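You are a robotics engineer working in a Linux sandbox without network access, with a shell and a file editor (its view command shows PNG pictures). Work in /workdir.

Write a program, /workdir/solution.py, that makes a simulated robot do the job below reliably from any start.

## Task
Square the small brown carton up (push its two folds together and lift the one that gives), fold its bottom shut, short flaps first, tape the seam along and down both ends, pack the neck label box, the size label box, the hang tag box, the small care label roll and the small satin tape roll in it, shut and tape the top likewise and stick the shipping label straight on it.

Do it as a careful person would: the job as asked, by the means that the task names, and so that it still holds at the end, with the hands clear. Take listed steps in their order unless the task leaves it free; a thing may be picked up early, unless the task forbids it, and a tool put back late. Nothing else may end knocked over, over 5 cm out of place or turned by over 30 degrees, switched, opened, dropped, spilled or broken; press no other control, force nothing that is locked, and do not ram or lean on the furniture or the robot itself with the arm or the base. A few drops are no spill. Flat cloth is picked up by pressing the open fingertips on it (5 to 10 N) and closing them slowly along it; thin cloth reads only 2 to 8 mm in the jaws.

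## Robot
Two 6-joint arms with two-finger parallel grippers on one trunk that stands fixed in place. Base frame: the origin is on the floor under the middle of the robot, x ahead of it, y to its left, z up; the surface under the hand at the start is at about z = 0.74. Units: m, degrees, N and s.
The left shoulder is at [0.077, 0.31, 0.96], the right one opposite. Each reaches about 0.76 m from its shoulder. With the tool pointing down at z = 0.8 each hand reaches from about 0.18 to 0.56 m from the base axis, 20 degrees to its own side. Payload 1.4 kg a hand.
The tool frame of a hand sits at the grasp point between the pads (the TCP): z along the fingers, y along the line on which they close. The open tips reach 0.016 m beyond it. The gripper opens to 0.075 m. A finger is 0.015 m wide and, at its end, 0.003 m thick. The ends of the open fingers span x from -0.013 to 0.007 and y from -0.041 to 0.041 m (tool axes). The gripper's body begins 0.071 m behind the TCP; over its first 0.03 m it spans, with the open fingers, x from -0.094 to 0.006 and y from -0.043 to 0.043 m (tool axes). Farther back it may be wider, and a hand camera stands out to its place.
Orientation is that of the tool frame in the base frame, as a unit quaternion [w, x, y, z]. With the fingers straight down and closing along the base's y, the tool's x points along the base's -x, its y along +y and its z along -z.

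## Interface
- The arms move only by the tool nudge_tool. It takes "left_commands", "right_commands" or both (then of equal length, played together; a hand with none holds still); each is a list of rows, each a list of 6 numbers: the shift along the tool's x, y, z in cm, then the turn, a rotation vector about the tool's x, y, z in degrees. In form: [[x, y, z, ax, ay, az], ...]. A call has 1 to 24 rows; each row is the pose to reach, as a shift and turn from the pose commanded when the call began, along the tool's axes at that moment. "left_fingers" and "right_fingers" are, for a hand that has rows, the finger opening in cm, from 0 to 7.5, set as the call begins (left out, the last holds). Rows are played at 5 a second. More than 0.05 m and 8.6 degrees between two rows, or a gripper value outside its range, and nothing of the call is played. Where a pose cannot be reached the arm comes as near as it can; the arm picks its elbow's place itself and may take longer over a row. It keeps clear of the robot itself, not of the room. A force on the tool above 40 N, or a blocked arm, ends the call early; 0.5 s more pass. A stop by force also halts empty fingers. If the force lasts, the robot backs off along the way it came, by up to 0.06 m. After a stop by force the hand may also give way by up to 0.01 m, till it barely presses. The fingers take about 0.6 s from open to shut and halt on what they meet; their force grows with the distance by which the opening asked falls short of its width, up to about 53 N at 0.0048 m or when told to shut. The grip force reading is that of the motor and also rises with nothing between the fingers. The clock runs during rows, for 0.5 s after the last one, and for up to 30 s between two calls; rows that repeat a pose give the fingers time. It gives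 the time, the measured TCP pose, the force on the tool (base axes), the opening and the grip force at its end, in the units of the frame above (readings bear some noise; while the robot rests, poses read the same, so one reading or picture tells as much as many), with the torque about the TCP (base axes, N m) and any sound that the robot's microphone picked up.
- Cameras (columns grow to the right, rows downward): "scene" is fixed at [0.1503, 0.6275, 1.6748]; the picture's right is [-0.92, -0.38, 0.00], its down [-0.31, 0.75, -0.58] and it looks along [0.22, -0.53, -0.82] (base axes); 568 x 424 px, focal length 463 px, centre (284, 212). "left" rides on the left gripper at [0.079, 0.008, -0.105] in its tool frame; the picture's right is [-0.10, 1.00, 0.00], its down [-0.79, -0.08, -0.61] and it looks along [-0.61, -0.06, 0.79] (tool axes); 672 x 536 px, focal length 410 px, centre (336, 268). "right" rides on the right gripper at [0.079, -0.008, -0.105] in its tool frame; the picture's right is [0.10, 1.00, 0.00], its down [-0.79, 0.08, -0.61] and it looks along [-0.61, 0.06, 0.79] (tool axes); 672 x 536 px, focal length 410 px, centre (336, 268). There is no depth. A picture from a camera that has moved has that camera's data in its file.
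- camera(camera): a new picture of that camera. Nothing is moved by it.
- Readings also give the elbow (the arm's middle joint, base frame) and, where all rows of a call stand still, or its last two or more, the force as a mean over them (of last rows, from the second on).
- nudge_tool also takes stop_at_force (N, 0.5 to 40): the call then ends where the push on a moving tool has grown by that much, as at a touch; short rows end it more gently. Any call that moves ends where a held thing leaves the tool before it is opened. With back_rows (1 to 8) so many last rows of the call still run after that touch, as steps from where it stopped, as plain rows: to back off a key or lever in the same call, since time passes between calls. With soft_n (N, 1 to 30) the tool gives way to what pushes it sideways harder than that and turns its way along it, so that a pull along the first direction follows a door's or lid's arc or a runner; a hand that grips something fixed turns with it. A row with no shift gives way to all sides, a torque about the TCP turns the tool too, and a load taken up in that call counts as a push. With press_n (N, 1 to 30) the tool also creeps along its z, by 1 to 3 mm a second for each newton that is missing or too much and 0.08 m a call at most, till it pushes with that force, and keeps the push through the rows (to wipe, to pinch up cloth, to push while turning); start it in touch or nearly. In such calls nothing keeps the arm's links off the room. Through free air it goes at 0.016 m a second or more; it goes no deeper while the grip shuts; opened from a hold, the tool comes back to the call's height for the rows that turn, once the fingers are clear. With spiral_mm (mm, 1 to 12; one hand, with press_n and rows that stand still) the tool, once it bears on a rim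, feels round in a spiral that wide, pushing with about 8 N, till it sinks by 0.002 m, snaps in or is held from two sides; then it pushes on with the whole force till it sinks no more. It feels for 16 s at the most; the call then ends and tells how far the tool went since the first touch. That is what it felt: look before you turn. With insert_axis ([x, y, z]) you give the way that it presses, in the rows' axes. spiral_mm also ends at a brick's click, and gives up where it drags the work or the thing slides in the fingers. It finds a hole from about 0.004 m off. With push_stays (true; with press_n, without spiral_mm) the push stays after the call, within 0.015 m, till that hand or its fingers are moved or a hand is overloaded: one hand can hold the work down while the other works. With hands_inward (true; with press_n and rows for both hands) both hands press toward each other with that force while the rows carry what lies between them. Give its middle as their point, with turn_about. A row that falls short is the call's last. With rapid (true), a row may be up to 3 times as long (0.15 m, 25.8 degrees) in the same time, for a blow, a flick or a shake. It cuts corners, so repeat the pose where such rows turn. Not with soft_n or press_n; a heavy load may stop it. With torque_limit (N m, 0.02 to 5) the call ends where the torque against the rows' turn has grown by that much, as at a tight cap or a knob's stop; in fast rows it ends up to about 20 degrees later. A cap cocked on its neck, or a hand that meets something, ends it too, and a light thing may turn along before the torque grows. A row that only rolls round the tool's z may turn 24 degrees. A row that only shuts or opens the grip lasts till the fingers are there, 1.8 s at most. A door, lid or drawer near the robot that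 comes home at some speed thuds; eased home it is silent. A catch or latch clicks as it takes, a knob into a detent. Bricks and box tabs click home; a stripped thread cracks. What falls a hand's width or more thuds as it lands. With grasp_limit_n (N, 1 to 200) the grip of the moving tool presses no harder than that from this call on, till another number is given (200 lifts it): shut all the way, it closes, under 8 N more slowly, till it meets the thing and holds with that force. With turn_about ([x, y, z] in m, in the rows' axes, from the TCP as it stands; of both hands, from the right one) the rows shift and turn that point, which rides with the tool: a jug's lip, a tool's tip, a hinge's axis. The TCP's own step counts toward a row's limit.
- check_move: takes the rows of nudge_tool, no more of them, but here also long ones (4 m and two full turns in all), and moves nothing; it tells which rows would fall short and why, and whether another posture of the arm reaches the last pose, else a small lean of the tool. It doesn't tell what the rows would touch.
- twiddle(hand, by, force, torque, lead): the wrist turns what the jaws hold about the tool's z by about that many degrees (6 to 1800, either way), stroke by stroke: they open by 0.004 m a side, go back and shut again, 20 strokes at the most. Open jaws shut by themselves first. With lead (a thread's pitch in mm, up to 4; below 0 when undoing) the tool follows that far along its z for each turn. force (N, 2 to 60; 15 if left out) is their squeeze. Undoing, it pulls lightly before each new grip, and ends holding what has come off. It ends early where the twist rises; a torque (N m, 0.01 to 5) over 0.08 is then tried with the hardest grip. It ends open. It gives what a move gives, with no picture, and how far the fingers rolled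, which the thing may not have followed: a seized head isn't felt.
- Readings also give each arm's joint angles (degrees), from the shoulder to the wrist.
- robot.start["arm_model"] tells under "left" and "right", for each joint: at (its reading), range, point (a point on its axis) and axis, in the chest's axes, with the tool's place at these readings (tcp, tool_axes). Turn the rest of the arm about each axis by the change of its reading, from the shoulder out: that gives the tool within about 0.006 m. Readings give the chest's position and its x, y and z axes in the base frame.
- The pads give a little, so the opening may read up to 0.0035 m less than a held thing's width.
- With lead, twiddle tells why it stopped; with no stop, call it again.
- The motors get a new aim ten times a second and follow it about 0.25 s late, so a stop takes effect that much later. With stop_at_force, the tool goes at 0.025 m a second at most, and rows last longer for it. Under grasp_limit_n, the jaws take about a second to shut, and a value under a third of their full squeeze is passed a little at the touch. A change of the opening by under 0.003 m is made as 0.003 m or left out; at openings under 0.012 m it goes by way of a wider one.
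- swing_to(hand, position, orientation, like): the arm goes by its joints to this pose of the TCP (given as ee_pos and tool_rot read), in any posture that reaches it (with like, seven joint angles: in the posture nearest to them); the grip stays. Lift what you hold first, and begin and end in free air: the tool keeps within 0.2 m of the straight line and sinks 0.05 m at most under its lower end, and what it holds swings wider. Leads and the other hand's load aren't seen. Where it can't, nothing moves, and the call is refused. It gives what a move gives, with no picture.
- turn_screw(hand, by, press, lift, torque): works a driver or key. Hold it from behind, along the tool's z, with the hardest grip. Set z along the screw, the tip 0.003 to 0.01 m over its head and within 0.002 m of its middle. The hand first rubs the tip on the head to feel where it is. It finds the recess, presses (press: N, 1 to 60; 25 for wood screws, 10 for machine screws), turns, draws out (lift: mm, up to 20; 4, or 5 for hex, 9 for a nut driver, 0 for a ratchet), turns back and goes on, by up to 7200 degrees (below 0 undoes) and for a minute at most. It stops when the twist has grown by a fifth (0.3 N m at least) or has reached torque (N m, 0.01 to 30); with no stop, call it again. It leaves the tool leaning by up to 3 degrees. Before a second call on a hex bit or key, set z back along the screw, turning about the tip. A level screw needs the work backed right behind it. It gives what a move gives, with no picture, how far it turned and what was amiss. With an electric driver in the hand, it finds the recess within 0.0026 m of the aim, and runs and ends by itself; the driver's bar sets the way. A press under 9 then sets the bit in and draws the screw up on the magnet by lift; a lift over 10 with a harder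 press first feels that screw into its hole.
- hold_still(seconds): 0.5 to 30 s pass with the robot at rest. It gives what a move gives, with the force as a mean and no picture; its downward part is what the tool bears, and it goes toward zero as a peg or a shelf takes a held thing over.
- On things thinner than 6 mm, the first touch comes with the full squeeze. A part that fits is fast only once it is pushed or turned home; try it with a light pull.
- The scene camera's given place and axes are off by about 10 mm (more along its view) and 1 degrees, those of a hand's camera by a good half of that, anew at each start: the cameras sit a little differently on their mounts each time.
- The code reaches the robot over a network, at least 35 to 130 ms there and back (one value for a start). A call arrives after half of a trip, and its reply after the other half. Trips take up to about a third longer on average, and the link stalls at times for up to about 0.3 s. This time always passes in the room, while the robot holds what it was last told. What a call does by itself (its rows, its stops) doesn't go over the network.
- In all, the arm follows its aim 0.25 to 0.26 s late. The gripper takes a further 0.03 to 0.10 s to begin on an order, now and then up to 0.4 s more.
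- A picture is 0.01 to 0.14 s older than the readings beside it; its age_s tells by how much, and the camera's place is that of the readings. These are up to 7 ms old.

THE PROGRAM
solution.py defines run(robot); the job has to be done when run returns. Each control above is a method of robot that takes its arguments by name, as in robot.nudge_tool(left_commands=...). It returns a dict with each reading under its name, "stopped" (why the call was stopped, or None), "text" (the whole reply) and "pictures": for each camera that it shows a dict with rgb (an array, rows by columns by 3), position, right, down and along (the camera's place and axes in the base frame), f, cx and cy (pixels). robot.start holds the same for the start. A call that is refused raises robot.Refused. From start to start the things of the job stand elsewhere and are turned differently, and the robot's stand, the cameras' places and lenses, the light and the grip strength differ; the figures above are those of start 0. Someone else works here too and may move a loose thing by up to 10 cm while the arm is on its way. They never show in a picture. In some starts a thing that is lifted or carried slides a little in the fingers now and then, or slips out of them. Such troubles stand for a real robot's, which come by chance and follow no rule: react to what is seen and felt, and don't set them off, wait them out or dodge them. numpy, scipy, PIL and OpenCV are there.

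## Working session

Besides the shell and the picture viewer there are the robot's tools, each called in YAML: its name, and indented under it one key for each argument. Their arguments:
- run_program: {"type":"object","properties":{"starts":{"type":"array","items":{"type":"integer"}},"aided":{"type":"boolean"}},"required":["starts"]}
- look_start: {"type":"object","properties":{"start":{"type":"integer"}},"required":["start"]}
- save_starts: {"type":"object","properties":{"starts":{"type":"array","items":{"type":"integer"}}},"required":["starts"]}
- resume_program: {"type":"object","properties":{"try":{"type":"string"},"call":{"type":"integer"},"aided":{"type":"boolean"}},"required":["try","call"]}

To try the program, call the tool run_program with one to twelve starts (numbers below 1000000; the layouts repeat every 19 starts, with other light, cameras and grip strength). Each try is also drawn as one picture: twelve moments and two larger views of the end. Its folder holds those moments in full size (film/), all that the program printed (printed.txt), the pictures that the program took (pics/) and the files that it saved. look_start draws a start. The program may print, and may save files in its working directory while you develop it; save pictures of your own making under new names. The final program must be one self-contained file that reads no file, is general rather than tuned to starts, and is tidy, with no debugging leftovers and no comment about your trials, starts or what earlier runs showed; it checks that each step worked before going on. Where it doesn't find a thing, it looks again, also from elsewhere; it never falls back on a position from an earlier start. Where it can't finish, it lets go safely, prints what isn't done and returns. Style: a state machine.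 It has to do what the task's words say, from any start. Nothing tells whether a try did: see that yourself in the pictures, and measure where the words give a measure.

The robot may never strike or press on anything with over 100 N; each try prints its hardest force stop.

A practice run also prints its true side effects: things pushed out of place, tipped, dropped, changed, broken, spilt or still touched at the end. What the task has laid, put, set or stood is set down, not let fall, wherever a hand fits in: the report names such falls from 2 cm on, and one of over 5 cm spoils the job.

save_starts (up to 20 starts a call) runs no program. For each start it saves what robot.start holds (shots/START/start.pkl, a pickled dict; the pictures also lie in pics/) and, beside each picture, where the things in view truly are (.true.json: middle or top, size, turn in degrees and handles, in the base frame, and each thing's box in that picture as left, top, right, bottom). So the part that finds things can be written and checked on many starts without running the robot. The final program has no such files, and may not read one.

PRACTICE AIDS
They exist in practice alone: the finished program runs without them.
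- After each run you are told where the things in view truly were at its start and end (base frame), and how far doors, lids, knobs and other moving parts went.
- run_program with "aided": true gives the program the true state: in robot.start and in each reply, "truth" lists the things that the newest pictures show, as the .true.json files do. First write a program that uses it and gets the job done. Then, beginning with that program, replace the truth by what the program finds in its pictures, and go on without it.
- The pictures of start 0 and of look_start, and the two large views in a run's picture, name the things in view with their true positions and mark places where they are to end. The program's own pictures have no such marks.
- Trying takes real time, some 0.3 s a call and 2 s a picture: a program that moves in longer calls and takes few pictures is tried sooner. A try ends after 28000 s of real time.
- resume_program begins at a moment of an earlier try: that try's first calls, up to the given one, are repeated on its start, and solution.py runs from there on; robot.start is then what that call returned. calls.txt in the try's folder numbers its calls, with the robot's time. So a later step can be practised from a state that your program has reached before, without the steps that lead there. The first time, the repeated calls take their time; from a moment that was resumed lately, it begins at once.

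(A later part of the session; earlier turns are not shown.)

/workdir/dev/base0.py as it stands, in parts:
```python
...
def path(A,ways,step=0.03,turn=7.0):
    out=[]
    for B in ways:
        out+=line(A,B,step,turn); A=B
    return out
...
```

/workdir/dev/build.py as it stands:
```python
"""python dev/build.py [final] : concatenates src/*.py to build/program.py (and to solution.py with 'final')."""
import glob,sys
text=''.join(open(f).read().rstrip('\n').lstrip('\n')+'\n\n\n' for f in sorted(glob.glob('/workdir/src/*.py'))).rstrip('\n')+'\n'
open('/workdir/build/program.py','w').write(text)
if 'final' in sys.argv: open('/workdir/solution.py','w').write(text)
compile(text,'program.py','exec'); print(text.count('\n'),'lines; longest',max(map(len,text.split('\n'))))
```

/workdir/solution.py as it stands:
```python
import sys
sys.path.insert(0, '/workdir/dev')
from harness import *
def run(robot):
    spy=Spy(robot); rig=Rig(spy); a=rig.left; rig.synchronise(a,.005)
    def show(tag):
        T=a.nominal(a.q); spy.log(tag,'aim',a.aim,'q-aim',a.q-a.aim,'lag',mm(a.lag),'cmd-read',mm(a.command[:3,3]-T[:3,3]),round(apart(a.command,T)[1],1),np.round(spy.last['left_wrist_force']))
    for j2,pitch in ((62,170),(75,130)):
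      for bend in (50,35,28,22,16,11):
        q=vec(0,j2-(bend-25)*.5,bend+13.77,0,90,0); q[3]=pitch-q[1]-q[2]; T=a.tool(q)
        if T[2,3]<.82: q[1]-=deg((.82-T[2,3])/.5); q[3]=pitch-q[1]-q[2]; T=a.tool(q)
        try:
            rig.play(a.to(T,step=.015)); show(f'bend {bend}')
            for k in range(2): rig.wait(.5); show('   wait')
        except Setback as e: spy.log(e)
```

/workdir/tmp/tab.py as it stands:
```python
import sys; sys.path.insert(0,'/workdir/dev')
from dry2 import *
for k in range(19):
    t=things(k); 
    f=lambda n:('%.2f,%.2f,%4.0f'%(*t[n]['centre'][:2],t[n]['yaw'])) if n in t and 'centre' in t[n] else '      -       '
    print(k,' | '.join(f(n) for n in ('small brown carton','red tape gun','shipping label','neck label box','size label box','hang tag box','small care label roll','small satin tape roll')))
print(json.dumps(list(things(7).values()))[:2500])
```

```bash
cd /workdir && sed -n 261,520p src/k_job.py; cat dev/harness.py
```

```text
    def swing_gun(self, place):
        """Turns the gun on the table by its handle."""
        right = self.right
        gun = self.eyes.look(self.scene['tape gun'], [right])
        self.gun_home = self.gun_home or gun
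        if near(gun, place, 0.02, 8):
            return True
        self.move({right: raised(gun.frame @ TURNING_GRIP, 0.06)}, 0.05)
        start, end = gun.frame @ TURNING_GRIP, place.frame @ TURNING_GRIP
        self.play(right.to(start))
        self.play(right.stay(4, grip=0.0))
        require(abs(right.width - HANDLE) < 0.005, 'the fingers missed the handle')
        self.scene.note(place)
        self.play(right.to(raised(start, 0.02), raised(end, 0.02), end, step=0.012))
        self.play(right.stay(3, grip=0.05))
        self.lift(right, height=0.06)
        return False

    def park_gun(self):
        return self.fold_short_flaps if self.swing_gun(self.layout.parked) else self.park_gun

    def begin_fold(self, arm, fold, angle=0.0):
        T = fold.pose(self.carton, angle)
        self.move({arm: raised(T, 0.018)}, 0.0)
        self.play(arm.to(T, step=0.009, push=-2.5 * EZ))

    def fold_short_flaps(self):
        """Creases the right flap well past shut, then folds the left one and holds both down with one hand."""
        left, right = self.left, self.right
        self.move({left: left.rest})
        carton, past_shut = self.carton, 112 if self.carton.stance == 'inverted' else 105
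        self.begin_fold(right, RIGHT_FOLD)
        for start, end in ((0, 20), (20, 60), (60, past_shut)):
            self.play(RIGHT_FOLD.press(right, carton, start, end))
        self.check_lag(right, 0.03, 'the right flap did not fold')
        self.rig.wait(3)
        self.play(right.along([RIGHT_FOLD.pose(carton, angle) for angle in steps(past_shut, 40, 12)], [ZERO]))
        carton = self.eyes.look(replace(carton, right=62.0), [left])
        self.begin_fold(right, LEFT_FOLD)
        for start, end in ((0, 20), (20, 60), (60, 98)):
            self.play(LEFT_FOLD.press(right, carton, start, end))
        self.play(right.to(BRIDGE.pose(carton, 100), step=0.01, push=BRIDGE.push(carton, 100)))
        self.check_lag(right, 0.03, 'the left flap did not fold')
        self.scene.note(replace(carton, right=92.0, left=92.0))
        return self.fold_far_flap

    def fold_far_flap(self):
        """Folds the far flap over the short ones; the right hand leaves them and pins it."""
        left, right = self.left, self.right
        carton = self.carton
        start = min(carton.far, 40)
        self.begin_fold(left, FAR_FOLD, start)
        if start < 20:
            self.play(FAR_FOLD.press(left, carton, start, 25))
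        self.play(FAR_FOLD.press(left, carton, max(start, 25), 45))
        self.check_lag(left, 0.03, 'the far flap is stuck')
        if right.push.any():
            T = raised(right.goal, 0.06)
            self.play(right.to(T, shifted(T, carton.toward((-0.02, -0.04, 0.05))), step=0.02, push=[ZERO]))
        self.play(FAR_FOLD.press(left, carton, 45, 93))
        self.check_lag(left, 0.03, 'the far flap did not fold')
        self.scene.note(replace(carton, far=90.0, right=90.0, left=90.0))
        self.move({right: raised(pin_pose(carton), 0.025)}, 0.0)
        self.play(right.to(pin_pose(carton), step=0.008))
        self.play(right.stay(2, -8 * EZ))
        self.lift(left)
        return self.fold_near_flap

    def fold_near_flap(self):
        """Folds the near flap and keeps both shut with the left hand, across the seam."""
        left, right = self.left, self.right
        carton = self.eyes.look(self.carton, [left], far=8)
        require(carton.far > 75, 'the far flap sprang up')
        start = min(carton.near, 40)
        self.begin_fold(left, NEAR_FOLD, start)
        self.play(NEAR_FOLD.press(left, carton, start, 46))
        self.play(NEAR_FOLD.press(left, carton, 46, 90))
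        self.play(left.stay(3, -13 * EZ), right.to(raised(right.goal, 0.04), push=[ZERO]))
        carton = self.eyes.look(carton.shut(), [right], near=8, far=8)
        require(min(carton.near, carton.far) > 76, 'the long flaps sprang up')
        self.scene.note(carton.shut())
        return self.tape

    def review_flaps(self):
        """Sees which flaps are still open after a setback."""
        carton = self.carton
        states = [replace(carton, near=near_angle, far=far_angle, right=short, left=short)
                  for near_angle, far_angle, short in ((0, 0, 0), (0, 0, 60), (0, 45, 85), (45, 45, 85), (90, 90, 90))]
        carton = self.eyes.look(carton, self.arms, states, near=12, far=12)
        if min(carton.near, carton.far) > 76:
            self.scene.note(carton.shut())
            return self.check_tape
        return self.fold_far_flap if carton.far > 25 else self.fold_short_flaps

    def tape(self):
        """Rolls one strip up the right end, along the seam and down the left end."""
        left, right, carton = self.left, self.right, self.carton
        gun = self.eyes.look(self.scene['tape gun'], [right])
        T = gun.frame @ TAPING_GRIP
        self.move({right: raised(T, 0.06)}, 0.05)
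        self.take(right, T, HANDLE, GUN_BALLS, GUN_LOAD)
        self.move({right: taping_pose(carton, *TAPE_RISE[0, :3])}, past=[gun])
        if not left.push.any():
            self.pin(self.layout.anchor(carton), [gun])
        self.rig.sounds.clear()
        for part in (TAPE_RISE[:4], TAPE_RISE[3:6], TAPE_RISE[5:]):
            self.play(rolling(right, carton, part, 0.012))
        self.lift(left, height=0.02)
        self.pin(self.layout.anchor(carton), [gun])
        for part in (TAPE_FALL[:4], TAPE_FALL[3:8], TAPE_FALL[7:], TAPE_CUT):
            self.play(rolling(right, carton, part, 0.007))
        self.lift(left, height=0.02)
        self.move({left: left.rest}, past=[gun])
        self.put(right, T, [gun])
        return self.check_tape

    def pin(self, T, past):
        self.move({self.left: raised(T, 0.02)}, 0.0, past)
        self.play(self.left.to(T, step=0.008))
        self.play(self.left.stay(2, -13 * EZ))

    def check_tape(self):
        carton = self.eyes.look(self.carton, self.arms, near=8, far=8)
        if min(carton.near, carton.far) < 76:
            return self.review_flaps
        carton = self.scene.note(carton.shut())
        for arm in self.arms:
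            end = arm.side * (LENGTH / 2 + CARD)
            seam = lattice([block((-0.012, min(0, end), LID), (0.012, max(0, end), LID), carton.frame)], 0.008)
            tail = lattice([block((-0.012, end, LID - 0.028), (0.012, end, LID - 0.004), carton.frame)], 0.008)
            for points, normal in ((seam, EZ), (tail, carton.toward(EY * arm.side))):
                self.eyes.share(points, normal, Colour.TAPE, arm)
        self.done.add('bottom shut and taped' if carton.stance == 'inverted' else 'top shut and taped')
        return self.turn_over if carton.stance == 'inverted' else self.stick_label

    def slide(self, station):
        """Slides and turns the shut carton between both hands."""
        carton = self.carton
        force = 2.5 if carton.stance == 'inverted' else 4.0
        route = passing(carton, station, turn=4.5)

        def squeeze(arm, each):
            return each.toward(unit(EX - EY)) * force * arm.side

        self.move({arm: cage_pose(arm, carton, 0.015, 0.04) for arm in self.arms}, 0.05)
        self.play(*(arm.to(cage_pose(arm, carton, 0.015), cage_pose(arm, carton), step=0.012) for arm in self.arms))
        self.play(*(arm.stay(2, squeeze(arm, carton)) for arm in self.arms))
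        self.scene.note(station)
        self.play(*(arm.along([cage_pose(arm, each) for each in route], [squeeze(arm, each) for each in route])
                    for arm in self.arms))
        self.play(*(arm.to(cage_pose(arm, station, 0.015), cage_pose(arm, station, 0.015, 0.04), push=[ZERO])
                    for arm in self.arms))
        return self.eyes.look(station, self.arms)

    def turn_over(self):
        """Lifts the carton between both hands, rolls it half a turn and sets it on its taped bottom."""
        carton = self.carton
        if not near(carton, self.layout.spit, 0.02, 8):
            self.slide(self.layout.spit.shut())
            return self.turn_over

        def through(stages, **options):
            self.play(*(arm.along([spit_pose(arm, carton, *stage) for stage in stages], **options) for arm in self.arms))

        self.move({arm: spit_pose(arm, carton, SPIT_GRIP, 0, 0.02) for arm in self.arms}, 0.0)
        through([(SPIT_GRIP, 0, out) for out in steps(0.02, 0, 0.007)])
        self.play(*(arm.stay(3, carton.toward(-13 * EY * arm.side)) for arm in self.arms))
        through([(height, 0) for height in steps(SPIT_GRIP, SPIT_CLEAR, 0.012)])
        self.scene.note(replace(carton.opened(), stance='upright'))
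        through([(SPIT_CLEAR, roll) for roll in steps(0, SPIT_ROLL, 6.9)])
        through([(height, SPIT_ROLL) for height in steps(SPIT_CLEAR, SPIT_DOWN, 0.01)])
        through([(SPIT_DOWN + 0.005, SPIT_ROLL - 5, out) for out in steps(0, 0.025, 0.01)], push=[ZERO])
        return self.review_turn

    def review_turn(self):
        carton = self.eyes.look(self.carton, self.arms, [replace(self.carton.shut(), stance='inverted')])
        return self.pack if carton.stance == 'upright' else self.turn_over

    def pack(self):
        """Packs the next good; one that stands awkwardly is first put down somewhere handier."""
        if not self.unpacked:
            self.done.add('goods packed')
            return self.review_station
        left, carton, good = self.left, self.carton, self.scene[self.unpacked[0]]
        stowage = Stowage(self.layout, self.unpacked, carton)
        grade, grasp = stowage.fetching(good, self.scene.boxes(good))
        if grade != stowage.DIRECT:
            relocation = stowage.relocation(good)
            require(relocation, f'the {good.name} is out of reach')
            self.relocate(*relocation)
            return self.pack
        good = self.pick(grasp)
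        berthed = BERTHS[good.name].holding(good, carton)
        T, opening = grasp.pose(berthed), good.size[1] + 0.012
        way = threaded(left, shifted(T, carton.toward((0, 0.006, 0.006))), opening, left.held, carton)
        self.move({left: way[-1]}, past=[good])
        require(abs(left.width - good.size[1]) < 0.007, 'the thing slipped out')
        self.play(left.along(way[::-1] + [raised(T, 0.003), T]))
        self.check_lag(left, 0.02, f'the {good.name} did not go in')
        self.release(left, opening)
        del self.scene[self.unpacked.pop(0)]
        self.play(left.along(way))
        self.rig.photograph(left)
        return self.pack

    def stick_label(self):
        """Peels the label off its feeder, lays its free end on the far flap, lets go and presses it down."""
        left, right, carton = self.left, self.right, self.carton
        self.move({left: left.rest})
        label = self.eyes.look(self.scene['shipping label'], [right])
        slant = self.layout.label_slant(label, carton)
        before, pinch, *way_off = peeling_poses(label, slant)
        self.move({right: before}, 0.03)
        self.play(right.to(pinch, step=0.01))
        self.play(right.stay(4, grip=0.0))
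        self.play(right.to(*way_off, step=0.01))
        self.move({right: laying_pose(carton, slant, 0.04), left: raised(dab_pose(carton, 0.06), 0.06)}, 0.0, [label])
        self.play(right.to(laying_pose(carton, slant, -0.008), step=0.01))
        self.dab(0.035)
        self.play(right.stay(3, grip=0.015))
        T = shifted(laying_pose(carton, slant, 0), carton.toward((-0.012, -0.035, 0)))
        self.play(right.to(T, shifted(T, carton.toward((-0.045, -0.035, 0.04))), step=0.01))
        self.scene.note(Label(*carton.at(LABEL_ACROSS, 0, 0)[:2], carton.yaw + 90, TABLE + 2 * LID))
        self.move({right: right.rest})
        for along, across in ((0, 0), (-0.036, 0.018), (-0.036, -0.018), (0.036, -0.018), (0.036, 0.018)):
            self.dab(along, across)
        self.lift(left)
        return self.check_label

    def dab(self, along, across=0.0):
        T = dab_pose(self.carton, along, across)
        self.play(self.left.to(raised(self.left.goal, 0.012), raised(T, 0.012), T, push=[ZERO]))
        self.play(self.left.stay(2, -5 * EZ))

    def check_label(self):
        meant = self.scene['shipping label']
        label = self.eyes.look(meant, [self.left])
        require(near(label, meant, 0.03, 10), 'the label is not where it should be')
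        self.done.add('label stuck on')
        return self.return_gun

    def return_gun(self):
        if not self.swing_gun(self.gun_home):
            return self.return_gun
        self.done.add('tape gun put back')
        return self.withdraw

    def withdraw(self):
        self.move({arm: arm.rest for arm in self.arms})


def run(robot):
    Job(robot).run()
"""solution.py stub: harness.run(robot, resume=('061_start11', 23), until='tape', most=4). Logs to log.txt, overlays ov/, states st/."""
import sys,os,pickle,time,shutil,traceback,builtins; sys.path.insert(0,'/workdir/build'); sys.path.insert(0,'/workdir/dev')
import program as P
from program import *
from offline import overlay,classes
np.set_printoptions(suppress=True,precision=1,linewidth=250)
def mm(v): return '('+','.join(f'{1000*x:.0f}' for x in v)+')'
def short(t):
    if t is None: return 'None'
    s=f'{t.name} {mm((t.x,t.y))} {t.yaw:.1f}'
    if isinstance(t,Carton): s+=f' {t.stance} w{t.wall:.0f} n{t.near:.0f} f{t.far:.0f} r{t.right:.0f} l{t.left:.0f}'
    return s
class Spy:
    def __init__(s,robot):
        s.robot,s.Refused,s.start=robot,robot.Refused,robot.start; s.calls=0; s.t=robot.start['time_s']; s.truth={}; s.last=robot.start; s.pics=0
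        s.to_world=np.eye(4); s.f=open('log.txt','w',buffering=1)
    def log(s,*a): print(f'{s.calls:3d} {s.t:5.0f}',*a,file=s.f)
    def __getattr__(s,name):
        def call(**k):
            try: r=getattr(s.robot,name)(**k)
            except s.Refused as e: s.log('REFUSED',name,str(e)[:300]); raise
            s.calls+=1; s.pics+=name=='camera'; s.t=r.get('time_s',s.t); s.truth={t['name']:t for t in r.get('truth',[])}
            if name!='camera': s.last=r
            for l in r.get('text','').split('\n'):
                if any(w in l for w in ('heard','leant','out of reach','stopped','short')) and not l.startswith('truth'): s.log('  TEXT',l[:240])
            return r
        return call
    def true(s,thing):
        "truth minus estimate, world frame"
        T=next((v for n,v in s.truth.items() if n.endswith(thing.name) and 'centre' in v),None)
        if T is None: return ''
        c=apply(s.to_world,vec(*T['centre'])); yaw=T['yaw']+azimuth(s.to_world[:3,0])
        if isinstance(thing,Carton):
            mine=min(thing.panels()[0][[0,2]],key=lambda p:math.dist(p,c)); out=f'err {mm(c-mine)} {wrap(yaw+90-thing.yaw,180):.0f} tilt {T["tilt"]}'
            for n,v in s.truth.items():
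                if 'carton' in n and 'now' in v and (n.endswith('left wall') or ('flap' in n and ('top' in n)==(thing.stance=='upright'))): out+=f' {n.split()[3][0] if "flap" in n else "W"}{v["now"]:.0f}'
            return out
        return f'err {mm(c[:2]-thing.place[:2])} z{1000*c[2]:.0f} {wrap(yaw-thing.yaw+90*isinstance(thing,Label),thing.period):.0f} tilt {T.get("tilt")}'
def run(robot,resume=None,until=None,most=5,edit=None,count=999):
    spy=Spy(robot); os.makedirs('ov',exist_ok=True); os.makedirs('st',exist_ok=True); shutil.copy('/workdir/build/program.py','program.txt')
    n=0
    if resume:
        n=resume[1]; d=pickle.load(open(f'/workdir/runs/{resume[0]}/st/{n:03d}.pkl','rb')); job=d['job']
        spy.calls,spy.to_world=d['calls'],d['to_world']; job.rig.robot=spy; job.state=getattr(job,d['state']); job.rig.read(robot.start)
        if edit: edit(job)
    else: job=Job(spy)
    def where(): return '/'.join(f.name for f in traceback.extract_stack()[:-2] if f.filename.endswith('program.py') and f.name not in('step','play','move'))+':'+str([f.lineno for f in traceback.extract_stack() if f.filename.endswith('program.py') and f.name==(job.state.__name__)][:1])
    play=Rig.play
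    def logged(rig,*m,**o):
        try: play(rig,*m,**o)
        finally:
            w=where(); free='travel' in w; c=job.scene.get('carton')
            spy.log(' ',w,*(f'{x.arm.name[0].upper()} lag{mm(x.arm.lag)}'+('' if free else f' F{np.round(spy.last[x.arm.name+"_wrist_force"]).astype(int).tolist()} w{1000*x.arm.width:.1f}') for x in m),'|',spy.true(c) if c else '')
    Rig.play=logged
    seen=[0]
    def shown(kind,thing,views,r):
        spy.log('   ',kind,f'q{r[1]:.2f}',short(r[0]),'|',spy.true(r[0]),f'[ov{seen[0]}]')
        vs=sorted(views,key=lambda v:-(v.cover(r[0].marks())&v.clear).sum())[:2]
        if vs: cv2.imwrite(f'ov/{seen[0]}.jpg',np.hstack([overlay(v,[r[0]]) for v in vs])[:420,:,::-1])
        if len(views)<5:
            keep=[(v.arm.name,v.q,v.width,v.other,v.lens,v.focal,cv2.imencode('.png',v.rgb)[1]) for v in views]
            pickle.dump((thing,r,keep,dict(job.scene),n),open(f'ov/{seen[0]}.pkl','wb'))
        seen[0]+=1; return r
    fit0,find0,share0=P.fit,P.find,Eyes.share
    P.fit=lambda t,v,s,o=(): shown('fit',t,v,fit0(t,v,s,o))
    P.find=lambda t,v,s,o: shown('find',t,v,find0(t,v,s,o))
    def share(*a):
        r=share0(*a); spy.log('    share',r,'pic',spy.pics); return r
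    Eyes.share=share
    cal=P.calibrate
    def calibrate(arms,views,carton):
        pickle.dump([(v.arm.name,v.q,v.width,v.other,v.lens,v.focal,cv2.imencode('.png',v.rgb)[1]) for v in views],open('survey.pkl','wb'))
        c=cal(arms,views,carton); T=spy.truth.get('small brown carton')
        if T: spy.to_world=pose(rot_z(c.yaw),(c.x,c.y,0))@inverse(pose(rot_z(T['yaw']+90),(*T['centre'][:2],0)))
        spy.log('calibrated',short(c),T and (T['centre'],T['yaw']),*(a.offset for a in arms)); return c
    P.calibrate=calibrate
    P.print=lambda *a: (spy.log('PRINT',*a),builtins.print(f'{spy.t:.0f}',*a))
    base=sum(job.setbacks.values())
    try:
        while job.state:
            name=job.state.__name__; state,job.state,job.rig.robot=job.state,None,None
            pickle.dump(dict(job=job,state=name,calls=spy.calls,to_world=spy.to_world),open(f'st/{n:03d}.pkl','wb')); job.state,job.rig.robot=state,spy
            spy.log(f'STATE {n} {name}')
            if name==until or sum(job.setbacks.values())-base>=most or count==0: break
            job.step(); n+=1; count-=1
            if name=='survey' and job.layout:
                L=job.layout; spy.log('LAYOUT',*(short(t)[7:24] for t in (L.blank,L.bottom,L.spit,L.top)),short(L.parked)); pickle.dump((job.scene,L.table),open('scene.pkl','wb'))
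    except Exception: spy.log(traceback.format_exc()); print(traceback.format_exc(limit=-2))
    print('end',n,job.state and job.state.__name__,len(job.done))
```

```bash
cd /workdir && cat > solution.py <<'E'
import sys; sys.path.insert(0,'/workdir/dev')
import harness
def run(robot): harness.run(robot, most=2)
E
python dev/build.py; python tmp/tab.py 2>&1 | head -20 | cut -c1-200
```

```text
2491 lines; longest 121
0 0.39,-0.10, -87 |       -        | 0.74,-0.40, -77 | 0.60,-0.10,  15 | 0.47,0.23,  -1 | 0.55,0.07,  -7 | 0.40,0.11,  32 | 0.62,0.15, -75
1 0.26,-0.20,-116 |       -        | 0.19,-0.53,-156 | 0.32,0.02,  42 | 0.42,0.10,   9 | 0.43,-0.31,-178 | 0.56,-0.11, -15 | 0.51,-0.24, -67
2 0.46,0.01,-100 |       -        | 0.70,-0.26, -77 | 0.52,0.24,  44 | 0.35,0.35,-109 | 0.47,0.44, 141 | 0.39,0.23,-144 | 0.63,0.28, -70
3 0.42,-0.01, -90 |       -        | 0.58,-0.34, -90 | 0.30,0.38,-133 | 0.32,0.21,  57 | 0.49,0.14,  -1 | 0.59,0.23, 124 | 0.61,-0.02, -65
4 0.30,0.10, -68 |       -        | 0.55,-0.24,-111 |       -        | 0.30,0.37,-107 | 0.46,0.34,-160 | 0.42,0.50,  71 | 0.55,0.18,   5
5 0.44,-0.13, -74 |       -        | 0.63,-0.40,-117 | 0.51,0.10,  74 | 0.60,0.04, -98 | 0.53,0.25,   2 | 0.40,0.09, -67 | 0.36,0.18,-109
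6 0.34,0.01,-123 |       -        | 0.50,-0.22, -92 | 0.41,0.20, -78 | 0.21,0.43, -60 | 0.43,0.45, -14 | 0.39,0.33, -14 | 0.25,0.28, 135
7 0.34,-0.00, -87 |       -        | 0.67,-0.32, -88 | 0.32,0.18, -19 | 0.36,0.43,-167 | 0.58,0.00, -90 | 0.42,0.27, -94 | 0.65,0.30, -13
8 0.47,-0.07, -94 |       -        | 0.79,-0.37, -92 | 0.45,0.21, -88 | 0.70,0.23, 112 | 0.73,-0.07,  53 | 0.53,0.10, 179 | 0.64,0.06,  59
9 0.35,0.05, -92 |       -        | 0.65,-0.27, -98 | 0.33,0.41,-146 | 0.58,0.44,-122 | 0.46,0.24, 116 | 0.35,0.28, -72 | 0.45,0.37,-168
10 0.37,-0.03, -82 |       -        | 0.60,-0.30, -93 | 0.34,0.21,  81 | 0.22,0.18, -72 | 0.52,0.12,-171 |       -        | 0.49,0.37,  29
11 0.42,-0.08, -86 | 0.38,-0.49, -11 | 0.60,-0.41,-103 | 0.56,0.24,  61 | 0.27,0.25,-112 | 0.35,0.12,  98 | 0.39,0.28, 178 | 0.52,0.11,  46
12 0.32,0.01, -71 |       -        | 0.51,-0.29, -72 | 0.35,0.20, 178 | 0.28,0.33,   1 | 0.27,0.42, 157 | 0.53,0.15,  29 | 0.44,0.35,-160
13       -        |       -        | 0.70,-0.25,-104 | 0.48,0.26, 143 | 0.51,0.42, 114 | 0.63,0.24, 171 | 0.67,0.10,-109 | 0.37,0.34,  92
14 0.40,0.01, -87 |       -        | 0.67,-0.23,-107 | 0.38,0.35, 173 | 0.62,0.16,-144 | 0.66,0.04,  31 | 0.62,0.35, -60 | 0.44,0.22,-117
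15 0.46,0.05,-103 |       -        | 0.67,-0.21,-105 | 0.45,0.32, -94 | 0.48,0.48,  13 | 0.33,0.33,  -5 | 0.56,0.23, -81 | 0.57,0.35, -72
16 0.47,-0.03, -83 |       -        | 0.65,-0.32, -63 | 0.50,0.18,-170 | 0.69,0.25, 117 | 0.34,0.27,  54 | 0.39,0.15, -14 | 0.66,0.11,   9
17 0.39,0.01, -64 |       -        | 0.52,-0.36,-112 | 0.36,0.34,-123 | 0.22,0.21,-110 | 0.33,0.20, -53 | 0.57,0.10,-126 | 0.44,0.22, -14
18 0.33,0.00, -96 |       -        | 0.51,-0.27, -68 | 0.39,0.38, 164 | 0.41,0.23, 143 | 0.24,0.20, -70 | 0.56,0.42,-103 | 0.53,0.32, 172
[{"name": "small brown carton", "centre": [0.335, -0.004, 0.742], "size": [0.22, 0.101, 0.004], "yaw": -87.0, "tilt": 0, "foot_top_z": [0.74, 0.743], "box": [150, 47, 214, 185]}, {"name": "neck label 
```

run_program:
  starts: [7,3,11,0]
  aided: true

```text
start 7: the program ran to its end; ended at 338 s after 194 calls; force stops 0; side effects: none; picture: runs/063_start7/film.png
truly, at the start (base frame, m): small brown carton middle [0.335, -0.004, 0.742], turned -87.0 degrees; neck label box middle [0.322, 0.181, 0.757], turned -19.0 degrees; small brown carton inside top [0.29, -0.006, 0.818], turned -87.0 degrees; size label box middle [0.365, 0.431, 0.755], turned -167.0 degrees; hang tag box middle [0.584, 0.002, 0.758], turned -90.0 degrees; small care label roll middle [0.416, 0.265, 0.756], turned -94.0 degrees; small satin tape roll middle [0.654, 0.303, 0.756], turned -13.0 degrees; shipping label middle [0.667, -0.318, 0.815], turned -88.0 degrees; small brown carton front bottom flap middle [0.246, -0.008, 0.742], turned to 0.0 degrees (shut 90.0, open 0.0); small brown carton left bottom flap middle [0.248, 0.027, 0.748], turned to 0.0 degrees (shut 90.0, open 0.0); small brown carton left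 wall middle [0.333, 0.032, 0.748], turned to 2.0 degrees (shut 90.0, open 0.0); small brown carton back bottom flap middle [0.254, -0.158, 0.751], turned to 0.0 degrees (shut 90.0, open 0.0); small brown carton back wall middle [0.343, -0.153, 0.751], turned to 178.0 degrees (shut 90.0, open 0.0); small brown carton left top flap middle [0.418, 0.036, 0.748], turned to 0.0 degrees (shut 90.0, open 0.0); small brown carton front top flap middle [0.423, 0.001, 0.742], turned to 0.0 degrees (shut 90.0, open 0.0); small brown carton back top flap middle [0.431, -0.148, 0.751], turned to 0.0 degrees (shut 90.0, open 0.0)
truly, at the end (base frame, m): small brown carton middle [0.331, -0.032, 0.866], turned -49.0 degrees; neck label box middle [0.307, 0.215, 0.757], turned -79.0 degrees; small brown carton inside top [0.388, 0.018, 0.911], turned -49.0 degrees; size label box middle [0.365, 0.431, 0.755], turned -167.0 degrees; hang tag box middle [0.586, 0.181, 0.758], turned -74.0 degrees; small care label roll middle [0.409, 0.314, 0.756], turned -87.0 degrees; small satin tape roll middle [0.654, 0.303, 0.756], turned -13.0 degrees; shipping label middle [0.667, -0.318, 0.815], turned -88.0 degrees; small brown carton right bottom flap middle [0.451, -0.05, 0.942], turned to 41.8 degrees (shut 90.0, open 0.0); small brown carton back bottom flap middle [0.458, 0.063, 0.955], turned to -8.2 degrees (shut 90.0, open 0.0); small brown carton right wall middle [0.466, -0.071, 0.866], turned to 85.1 degrees (shut 90.0, open 0.0); small brown carton front bottom flap middle [0.331, -0.032, 0.955], turned to 0.1 degrees (shut 90.0, open 0.0); small brown carton back wall middle [0.454, 0.059, 0.866], turned to 94.9 degrees (shut 90.0, open 0.0); small brown carton left bottom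 flap middle [0.319, 0.097, 0.951], turned to 1.0 degrees (shut 90.0, open 0.0); small brown carton right top flap middle [0.466, -0.07, 0.782], turned to 0.9 degrees (shut 90.0, open 0.0); small brown carton back top flap middle [0.453, 0.059, 0.778], turned to 1.3 degrees (shut 90.0, open 0.0)
truly, parts that move: small brown carton front bottom flap turns from 90 (shut) to 0 (open) degrees: 0 at the start, 0 to 0.1 on the way, 0.1 at the end; small brown carton left bottom flap turns from 90 (shut) to 0 (open) degrees: 0 at the start, -0.6 to 1 on the way, 1 at the end; small brown carton left wall turns from 90 (shut) to 0 (open) degrees: 2 at the start, 2 to 135 on the way, 85.1 at the end; small brown carton back bottom flap turns from 90 (shut) to 0 (open) degrees: 0 at the start, -12.5 to 0 on the way, -8.2 at the end; small brown carton back wall turns from 90 (shut) to 0 (open) degrees: 178 at the start, 45 to 178 on the way, 94.9 at the end; small brown carton left top flap turns from 90 (shut) to 0 (open) degrees: 0 at the start, -1.3 to 0 on the way, -1.3 at the end; small brown carton front top flap turns from 90 (shut) to 0 (open) degrees: 0 at the start, 0 to 1.1 on the way, 0.3 at the end; small brown carton back top flap turns from 90 (shut) to 0 (open) degrees: 0 at the start, 0 to 4.9 on the way, 1.3 at the end
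105 clear_space: the hang tag box is not where it was
333 fold_short_flaps: the carton does not look as it should
end 20 review_flaps 1

start 3: the program ran to its end; ended at 280 s after 156 calls; force stops 0; side effects: none; picture: runs/063_start3/film.png
truly, at the start (base frame, m): small brown carton middle [0.42, -0.015, 0.742], turned -90.0 degrees; neck label box middle [0.3, 0.376, 0.757], turned -133.0 degrees; small brown carton inside top [0.375, -0.015, 0.818], turned -90.0 degrees; size label box middle [0.315, 0.215, 0.755], turned 57.0 degrees; hang tag box middle [0.492, 0.145, 0.758], turned -1.0 degrees; small care label roll middle [0.595, 0.227, 0.756], turned 124.0 degrees; small satin tape roll middle [0.611, -0.019, 0.756], turned -65.0 degrees; shipping label middle [0.583, -0.345, 0.815], turned -90.0 degrees; small brown carton back bottom flap middle [0.331, -0.165, 0.751], turned to 0.0 degrees (shut 90.0, open 0.0); small brown carton front bottom flap middle [0.331, -0.015, 0.742], turned to 0.0 degrees (shut 90.0, open 0.0); small brown carton left bottom flap middle [0.335, 0.02, 0.748], turned to 0.0 degrees (shut 90.0, open 0.0); small brown carton right bottom flap middle [0.335, -0.2, 0.744], turned to -0.0 degrees (shut 90.0, open 0.0); small brown carton back wall middle [0.42, -0.165, 0.751], turned to 178.0 degrees (shut 90.0, open 0.0); small brown carton left wall middle [0.42, 0.02, 0.748], turned to 2.0 degrees (shut 90.0, open 0.0); small brown carton right wall middle [0.42, -0.2, 0.744], turned to 2.0 degrees (shut 90.0, open 0.0); small brown carton back top flap middle [0.509, -0.165, 0.751], turned to 0.0 degrees (shut 90.0, open 0.0)
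truly, at the end (base frame, m): small brown carton middle [0.325, -0.049, 0.866], turned -47.0 degrees; neck label box middle [0.3, 0.376, 0.757], turned -133.0 degrees; small brown carton inside top [0.381, 0.003, 0.911], turned -47.0 degrees; size label box middle [0.305, 0.221, 0.755], turned -48.0 degrees; hang tag box middle [0.506, 0.297, 0.758], turned -30.0 degrees; small care label roll middle [0.595, 0.227, 0.756], turned 124.0 degrees; small satin tape roll middle [0.611, -0.019, 0.756], turned -65.0 degrees; shipping label middle [0.583, -0.345, 0.815], turned -90.0 degrees; small brown carton right bottom flap middle [0.444, -0.061, 0.942], turned to 41.0 degrees (shut 90.0, open 0.0); small brown carton back bottom flap middle [0.446, 0.055, 0.955], turned to -8.5 degrees (shut 90.0, open 0.0); small brown carton right wall middle [0.46, -0.08, 0.866], turned to 87.6 degrees (shut 90.0, open 0.0); small brown carton front bottom flap middle [0.325, -0.049, 0.955], turned to 0.0 degrees (shut 90.0, open 0.0); small brown carton back wall middle [0.442, 0.052, 0.866], turned to 92.4 degrees (shut 90.0, open 0.0); small brown carton right top flap middle [0.46, -0.08, 0.782], turned to 0.9 degrees (shut 90.0, open 0.0); small brown carton left bottom flap middle [0.307, 0.083, 0.951], turned to 0.3 degrees (shut 90.0, open 0.0); small brown carton back top flap middle [0.441, 0.051, 0.778], turned to 1.0 degrees (shut 90.0, open 0.0)
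truly, parts that move: small brown carton back bottom flap turns from 90 (shut) to 0 (open) degrees: 0 at the start, -14.2 to 0 on the way, -8.5 at the end; small brown carton front bottom flap turns from 90 (shut) to 0 (open) degrees: 0 at the start, 0 to 0 on the way, 0 at the end; small brown carton left bottom flap turns from 90 (shut) to 0 (open) degrees: 0 at the start, -0.4 to 0.3 on the way, 0.3 at the end; small brown carton right bottom flap turns from 90 (shut) to 0 (open) degrees: -0 at the start, -1.1 to 76.3 on the way, 41 at the end; small brown carton back wall turns from 90 (shut) to 0 (open) degrees: 178 at the start, 45 to 178 on the way, 92.4 at the end; small brown carton left wall turns from 90 (shut) to 0 (open) degrees: 2 at the start, 2 to 135 on the way, 85.5 at the end; small brown carton right wall turns from 90 (shut) to 0 (open) degrees: 2 at the start, 2 to 135 on the way, 87.6 at the end; small brown carton back top flap turns from 90 (shut) to 0 (open) degrees: 0 at the start, 0 to 3.4 on the way, 1 at the end
261 fold_short_flaps: the right flap did not fold
265 review_flaps: no free way was found
end 16 review_flaps 1

start 11: the program ran to its end; ended at 368 s after 207 calls; force stops 0; side effects: none; picture: runs/063_start11/film.png
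truly, at the start (base frame, m): small brown carton middle [0.417, -0.082, 0.742], turned -86.0 degrees; neck label box middle [0.559, 0.243, 0.757], turned 61.0 degrees; small brown carton inside top [0.372, -0.085, 0.818], turned -86.0 degrees; size label box middle [0.266, 0.254, 0.755], turned -112.0 degrees; hang tag box middle [0.353, 0.115, 0.758], turned 98.0 degrees; small care label roll middle [0.385, 0.277, 0.756], turned 178.0 degrees; small satin tape roll middle [0.517, 0.112, 0.756], turned 46.0 degrees; shipping label middle [0.599, -0.407, 0.815], turned -103.0 degrees; red tape gun middle [0.382, -0.491, 0.769], turned -11.0 degrees; small brown carton left bottom flap middle [0.33, -0.052, 0.748], turned to 0.0 degrees (shut 90.0, open 0.0); small brown carton right bottom flap middle [0.343, -0.272, 0.744], turned to -0.0 degrees (shut 90.0, open 0.0); small brown carton left wall middle [0.414, -0.047, 0.748], turned to 2.0 degrees (shut 90.0, open 0.0); small brown carton back bottom flap middle [0.337, -0.237, 0.751], turned to 0.0 degrees (shut 90.0, open 0.0); small brown carton front bottom flap middle [0.328, -0.088, 0.742], turned to 0.0 degrees (shut 90.0, open 0.0); small brown carton right wall middle [0.428, -0.267, 0.744], turned to 2.0 degrees (shut 90.0, open 0.0); small brown carton left top flap middle [0.499, -0.042, 0.748], turned to 0.0 degrees (shut 90.0, open 0.0)
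truly, at the end (base frame, m): small brown carton middle [0.355, -0.048, 0.866], turned -46.0 degrees; neck label box middle [0.558, 0.24, 0.757], turned -37.0 degrees; small brown carton inside top [0.41, 0.006, 0.911], turned -46.0 degrees; size label box middle [0.266, 0.254, 0.755], turned -112.0 degrees; hang tag box middle [0.236, 0.122, 0.758], turned -105.0 degrees; small care label roll middle [0.378, 0.32, 0.756], turned -173.0 degrees; small satin tape roll middle [0.514, 0.346, 0.756], turned 75.0 degrees; shipping label middle [0.599, -0.407, 0.815], turned -103.0 degrees; small brown carton left bottom flap middle [0.353, 0.063, 0.941], turned to 42.4 degrees (shut 90.0, open 0.0); small brown carton front bottom flap middle [0.355, -0.048, 0.955], turned to -1.4 degrees (shut 90.0, open 0.0); small brown carton left wall middle [0.336, 0.082, 0.866], turned to 85.8 degrees (shut 90.0, open 0.0); small brown carton back bottom flap middle [0.476, 0.055, 0.955], turned to -6.3 degrees (shut 90.0, open 0.0); small brown carton back wall middle [0.473, 0.052, 0.866], turned to 94.2 degrees (shut 90.0, open 0.0); small brown carton right bottom flap middle [0.476, -0.059, 0.942], turned to 41.1 degrees (shut 90.0, open 0.0); small brown carton left top flap middle [0.336, 0.083, 0.782], turned to -0.7 degrees (shut 90.0, open 0.0); small brown carton front top flap middle [0.356, -0.047, 0.778], turned to 1.2 degrees (shut 90.0, open 0.0)
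truly, parts that move: small brown carton left bottom flap turns from 90 (shut) to 0 (open) degrees: 0 at the start, -0.7 to 80.2 on the way, 42.4 at the end; small brown carton right bottom flap turns from 90 (shut) to 0 (open) degrees: -0 at the start, -0.8 to 74.4 on the way, 41.1 at the end; small brown carton left wall turns from 90 (shut) to 0 (open) degrees: 2 at the start, 2 to 135 on the way, 85.8 at the end; small brown carton back bottom flap turns from 90 (shut) to 0 (open) degrees: 0 at the start, -14.5 to 1.1 on the way, -6.3 at the end; small brown carton front bottom flap turns from 90 (shut) to 0 (open) degrees: 0 at the start, -1.5 to 0.1 on the way, -1.4 at the end; small brown carton right wall turns from 90 (shut) to 0 (open) degrees: 2 at the start, 2 to 135 on the way, 86.7 at the end; small brown carton left top flap turns from 90 (shut) to 0 (open) degrees: 0 at the start, -1 to 0 on the way, -0.7 at the end; small brown carton back wall turns from 90 (shut) to 0 (open) degrees: 178 at the start, 45 to 178 on the way, 94.2 at the end
350 fold_far_flap: the far flap is stuck
354 review_flaps: no free way was found
end 20 review_flaps 1

start 0: the program ran to its end; ended at 327 s after 177 calls; force stops 0; side effects: ship carton right bottom is still touched; picture: runs/063_start0/film.png
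truly, at the start (base frame, m): small brown carton middle [0.391, -0.098, 0.742], turned -87.0 degrees; neck label box middle [0.6, -0.098, 0.757], turned 15.0 degrees; small brown carton inside top [0.347, -0.1, 0.818], turned -87.0 degrees; size label box middle [0.469, 0.23, 0.755], turned -1.0 degrees; hang tag box middle [0.553, 0.065, 0.758], turned -7.0 degrees; small care label roll middle [0.398, 0.107, 0.756], turned 32.0 degrees; small satin tape roll middle [0.622, 0.155, 0.756], turned -75.0 degrees; shipping label middle [0.736, -0.398, 0.815], turned -77.0 degrees; small brown carton back bottom flap middle [0.31, -0.252, 0.751], turned to 0.0 degrees (shut 90.0, open 0.0); small brown carton back wall middle [0.399, -0.248, 0.751], turned to 178.0 degrees (shut 90.0, open 0.0); small brown carton front bottom flap middle [0.303, -0.103, 0.742], turned to 0.0 degrees (shut 90.0, open 0.0); small brown carton left bottom flap middle [0.305, -0.067, 0.748], turned to 0.0 degrees (shut 90.0, open 0.0); small brown carton left wall middle [0.39, -0.063, 0.748], turned to 2.0 degrees (shut 90.0, open 0.0); small brown carton back top flap middle [0.488, -0.243, 0.751], turned to 0.0 degrees (shut 90.0, open 0.0); small brown carton front top flap middle [0.48, -0.094, 0.742], turned to 0.0 degrees (shut 90.0, open 0.0); small brown carton left top flap middle [0.475, -0.059, 0.748], turned to 0.0 degrees (shut 90.0, open 0.0)
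truly, at the end (base frame, m): small brown carton middle [0.324, -0.056, 0.866], turned -45.0 degrees; neck label box middle [0.669, 0.242, 0.757], turned -21.0 degrees; small brown carton inside top [0.378, -0.002, 0.911], turned -45.0 degrees; size label box middle [0.464, 0.319, 0.755], turned 3.0 degrees; hang tag box middle [0.578, 0.337, 0.758], turned -55.0 degrees; small care label roll middle [0.625, 0.04, 0.756], turned 37.0 degrees; small satin tape roll middle [0.622, 0.155, 0.756], turned -75.0 degrees; shipping label middle [0.736, -0.398, 0.815], turned -77.0 degrees; small brown carton right bottom flap middle [0.437, -0.059, 0.931], turned to 61.5 degrees (shut 90.0, open 0.0); small brown carton right wall middle [0.46, -0.084, 0.866], turned to 86.9 degrees (shut 90.0, open 0.0); small brown carton back bottom flap middle [0.442, 0.05, 0.955], turned to -7.5 degrees (shut 90.0, open 0.0); small brown carton back wall middle [0.439, 0.046, 0.866], turned to 93.1 degrees (shut 90.0, open 0.0); small brown carton front bottom flap middle [0.324, -0.056, 0.955], turned to 0.1 degrees (shut 90.0, open 0.0); small brown carton right top flap middle [0.459, -0.084, 0.782], turned to 0.8 degrees (shut 90.0, open 0.0); small brown carton back top flap middle [0.438, 0.046, 0.778], turned to 1.1 degrees (shut 90.0, open 0.0); small brown carton left bottom flap middle [0.303, 0.075, 0.951], turned to -0.2 degrees (shut 90.0, open 0.0)
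truly, parts that move: small brown carton back bottom flap turns from 90 (shut) to 0 (open) degrees: 0 at the start, -12.5 to 0 on the way, -7.5 at the end; small brown carton back wall turns from 90 (shut) to 0 (open) degrees: 178 at the start, 45 to 178 on the way, 93.1 at the end; small brown carton front bottom flap turns from 90 (shut) to 0 (open) degrees: 0 at the start, 0 to 0.1 on the way, 0.1 at the end; small brown carton left bottom flap turns from 90 (shut) to 0 (open) degrees: 0 at the start, -0.5 to 0.5 on the way, -0.2 at the end; small brown carton left wall turns from 90 (shut) to 0 (open) degrees: 2 at the start, 2 to 135 on the way, 85.7 at the end; small brown carton back top flap turns from 90 (shut) to 0 (open) degrees: 0 at the start, 0 to 3.8 on the way, 1.1 at the end; small brown carton front top flap turns from 90 (shut) to 0 (open) degrees: 0 at the start, 0 to 1.6 on the way, 1.2 at the end; small brown carton left top flap turns from 90 (shut) to 0 (open) degrees: 0 at the start, -1 to 0 on the way, -1 at the end
104 clear_space: the neck label box is not where it was
323 fold_short_flaps: the right flap did not fold
end 18 review_flaps 1
```

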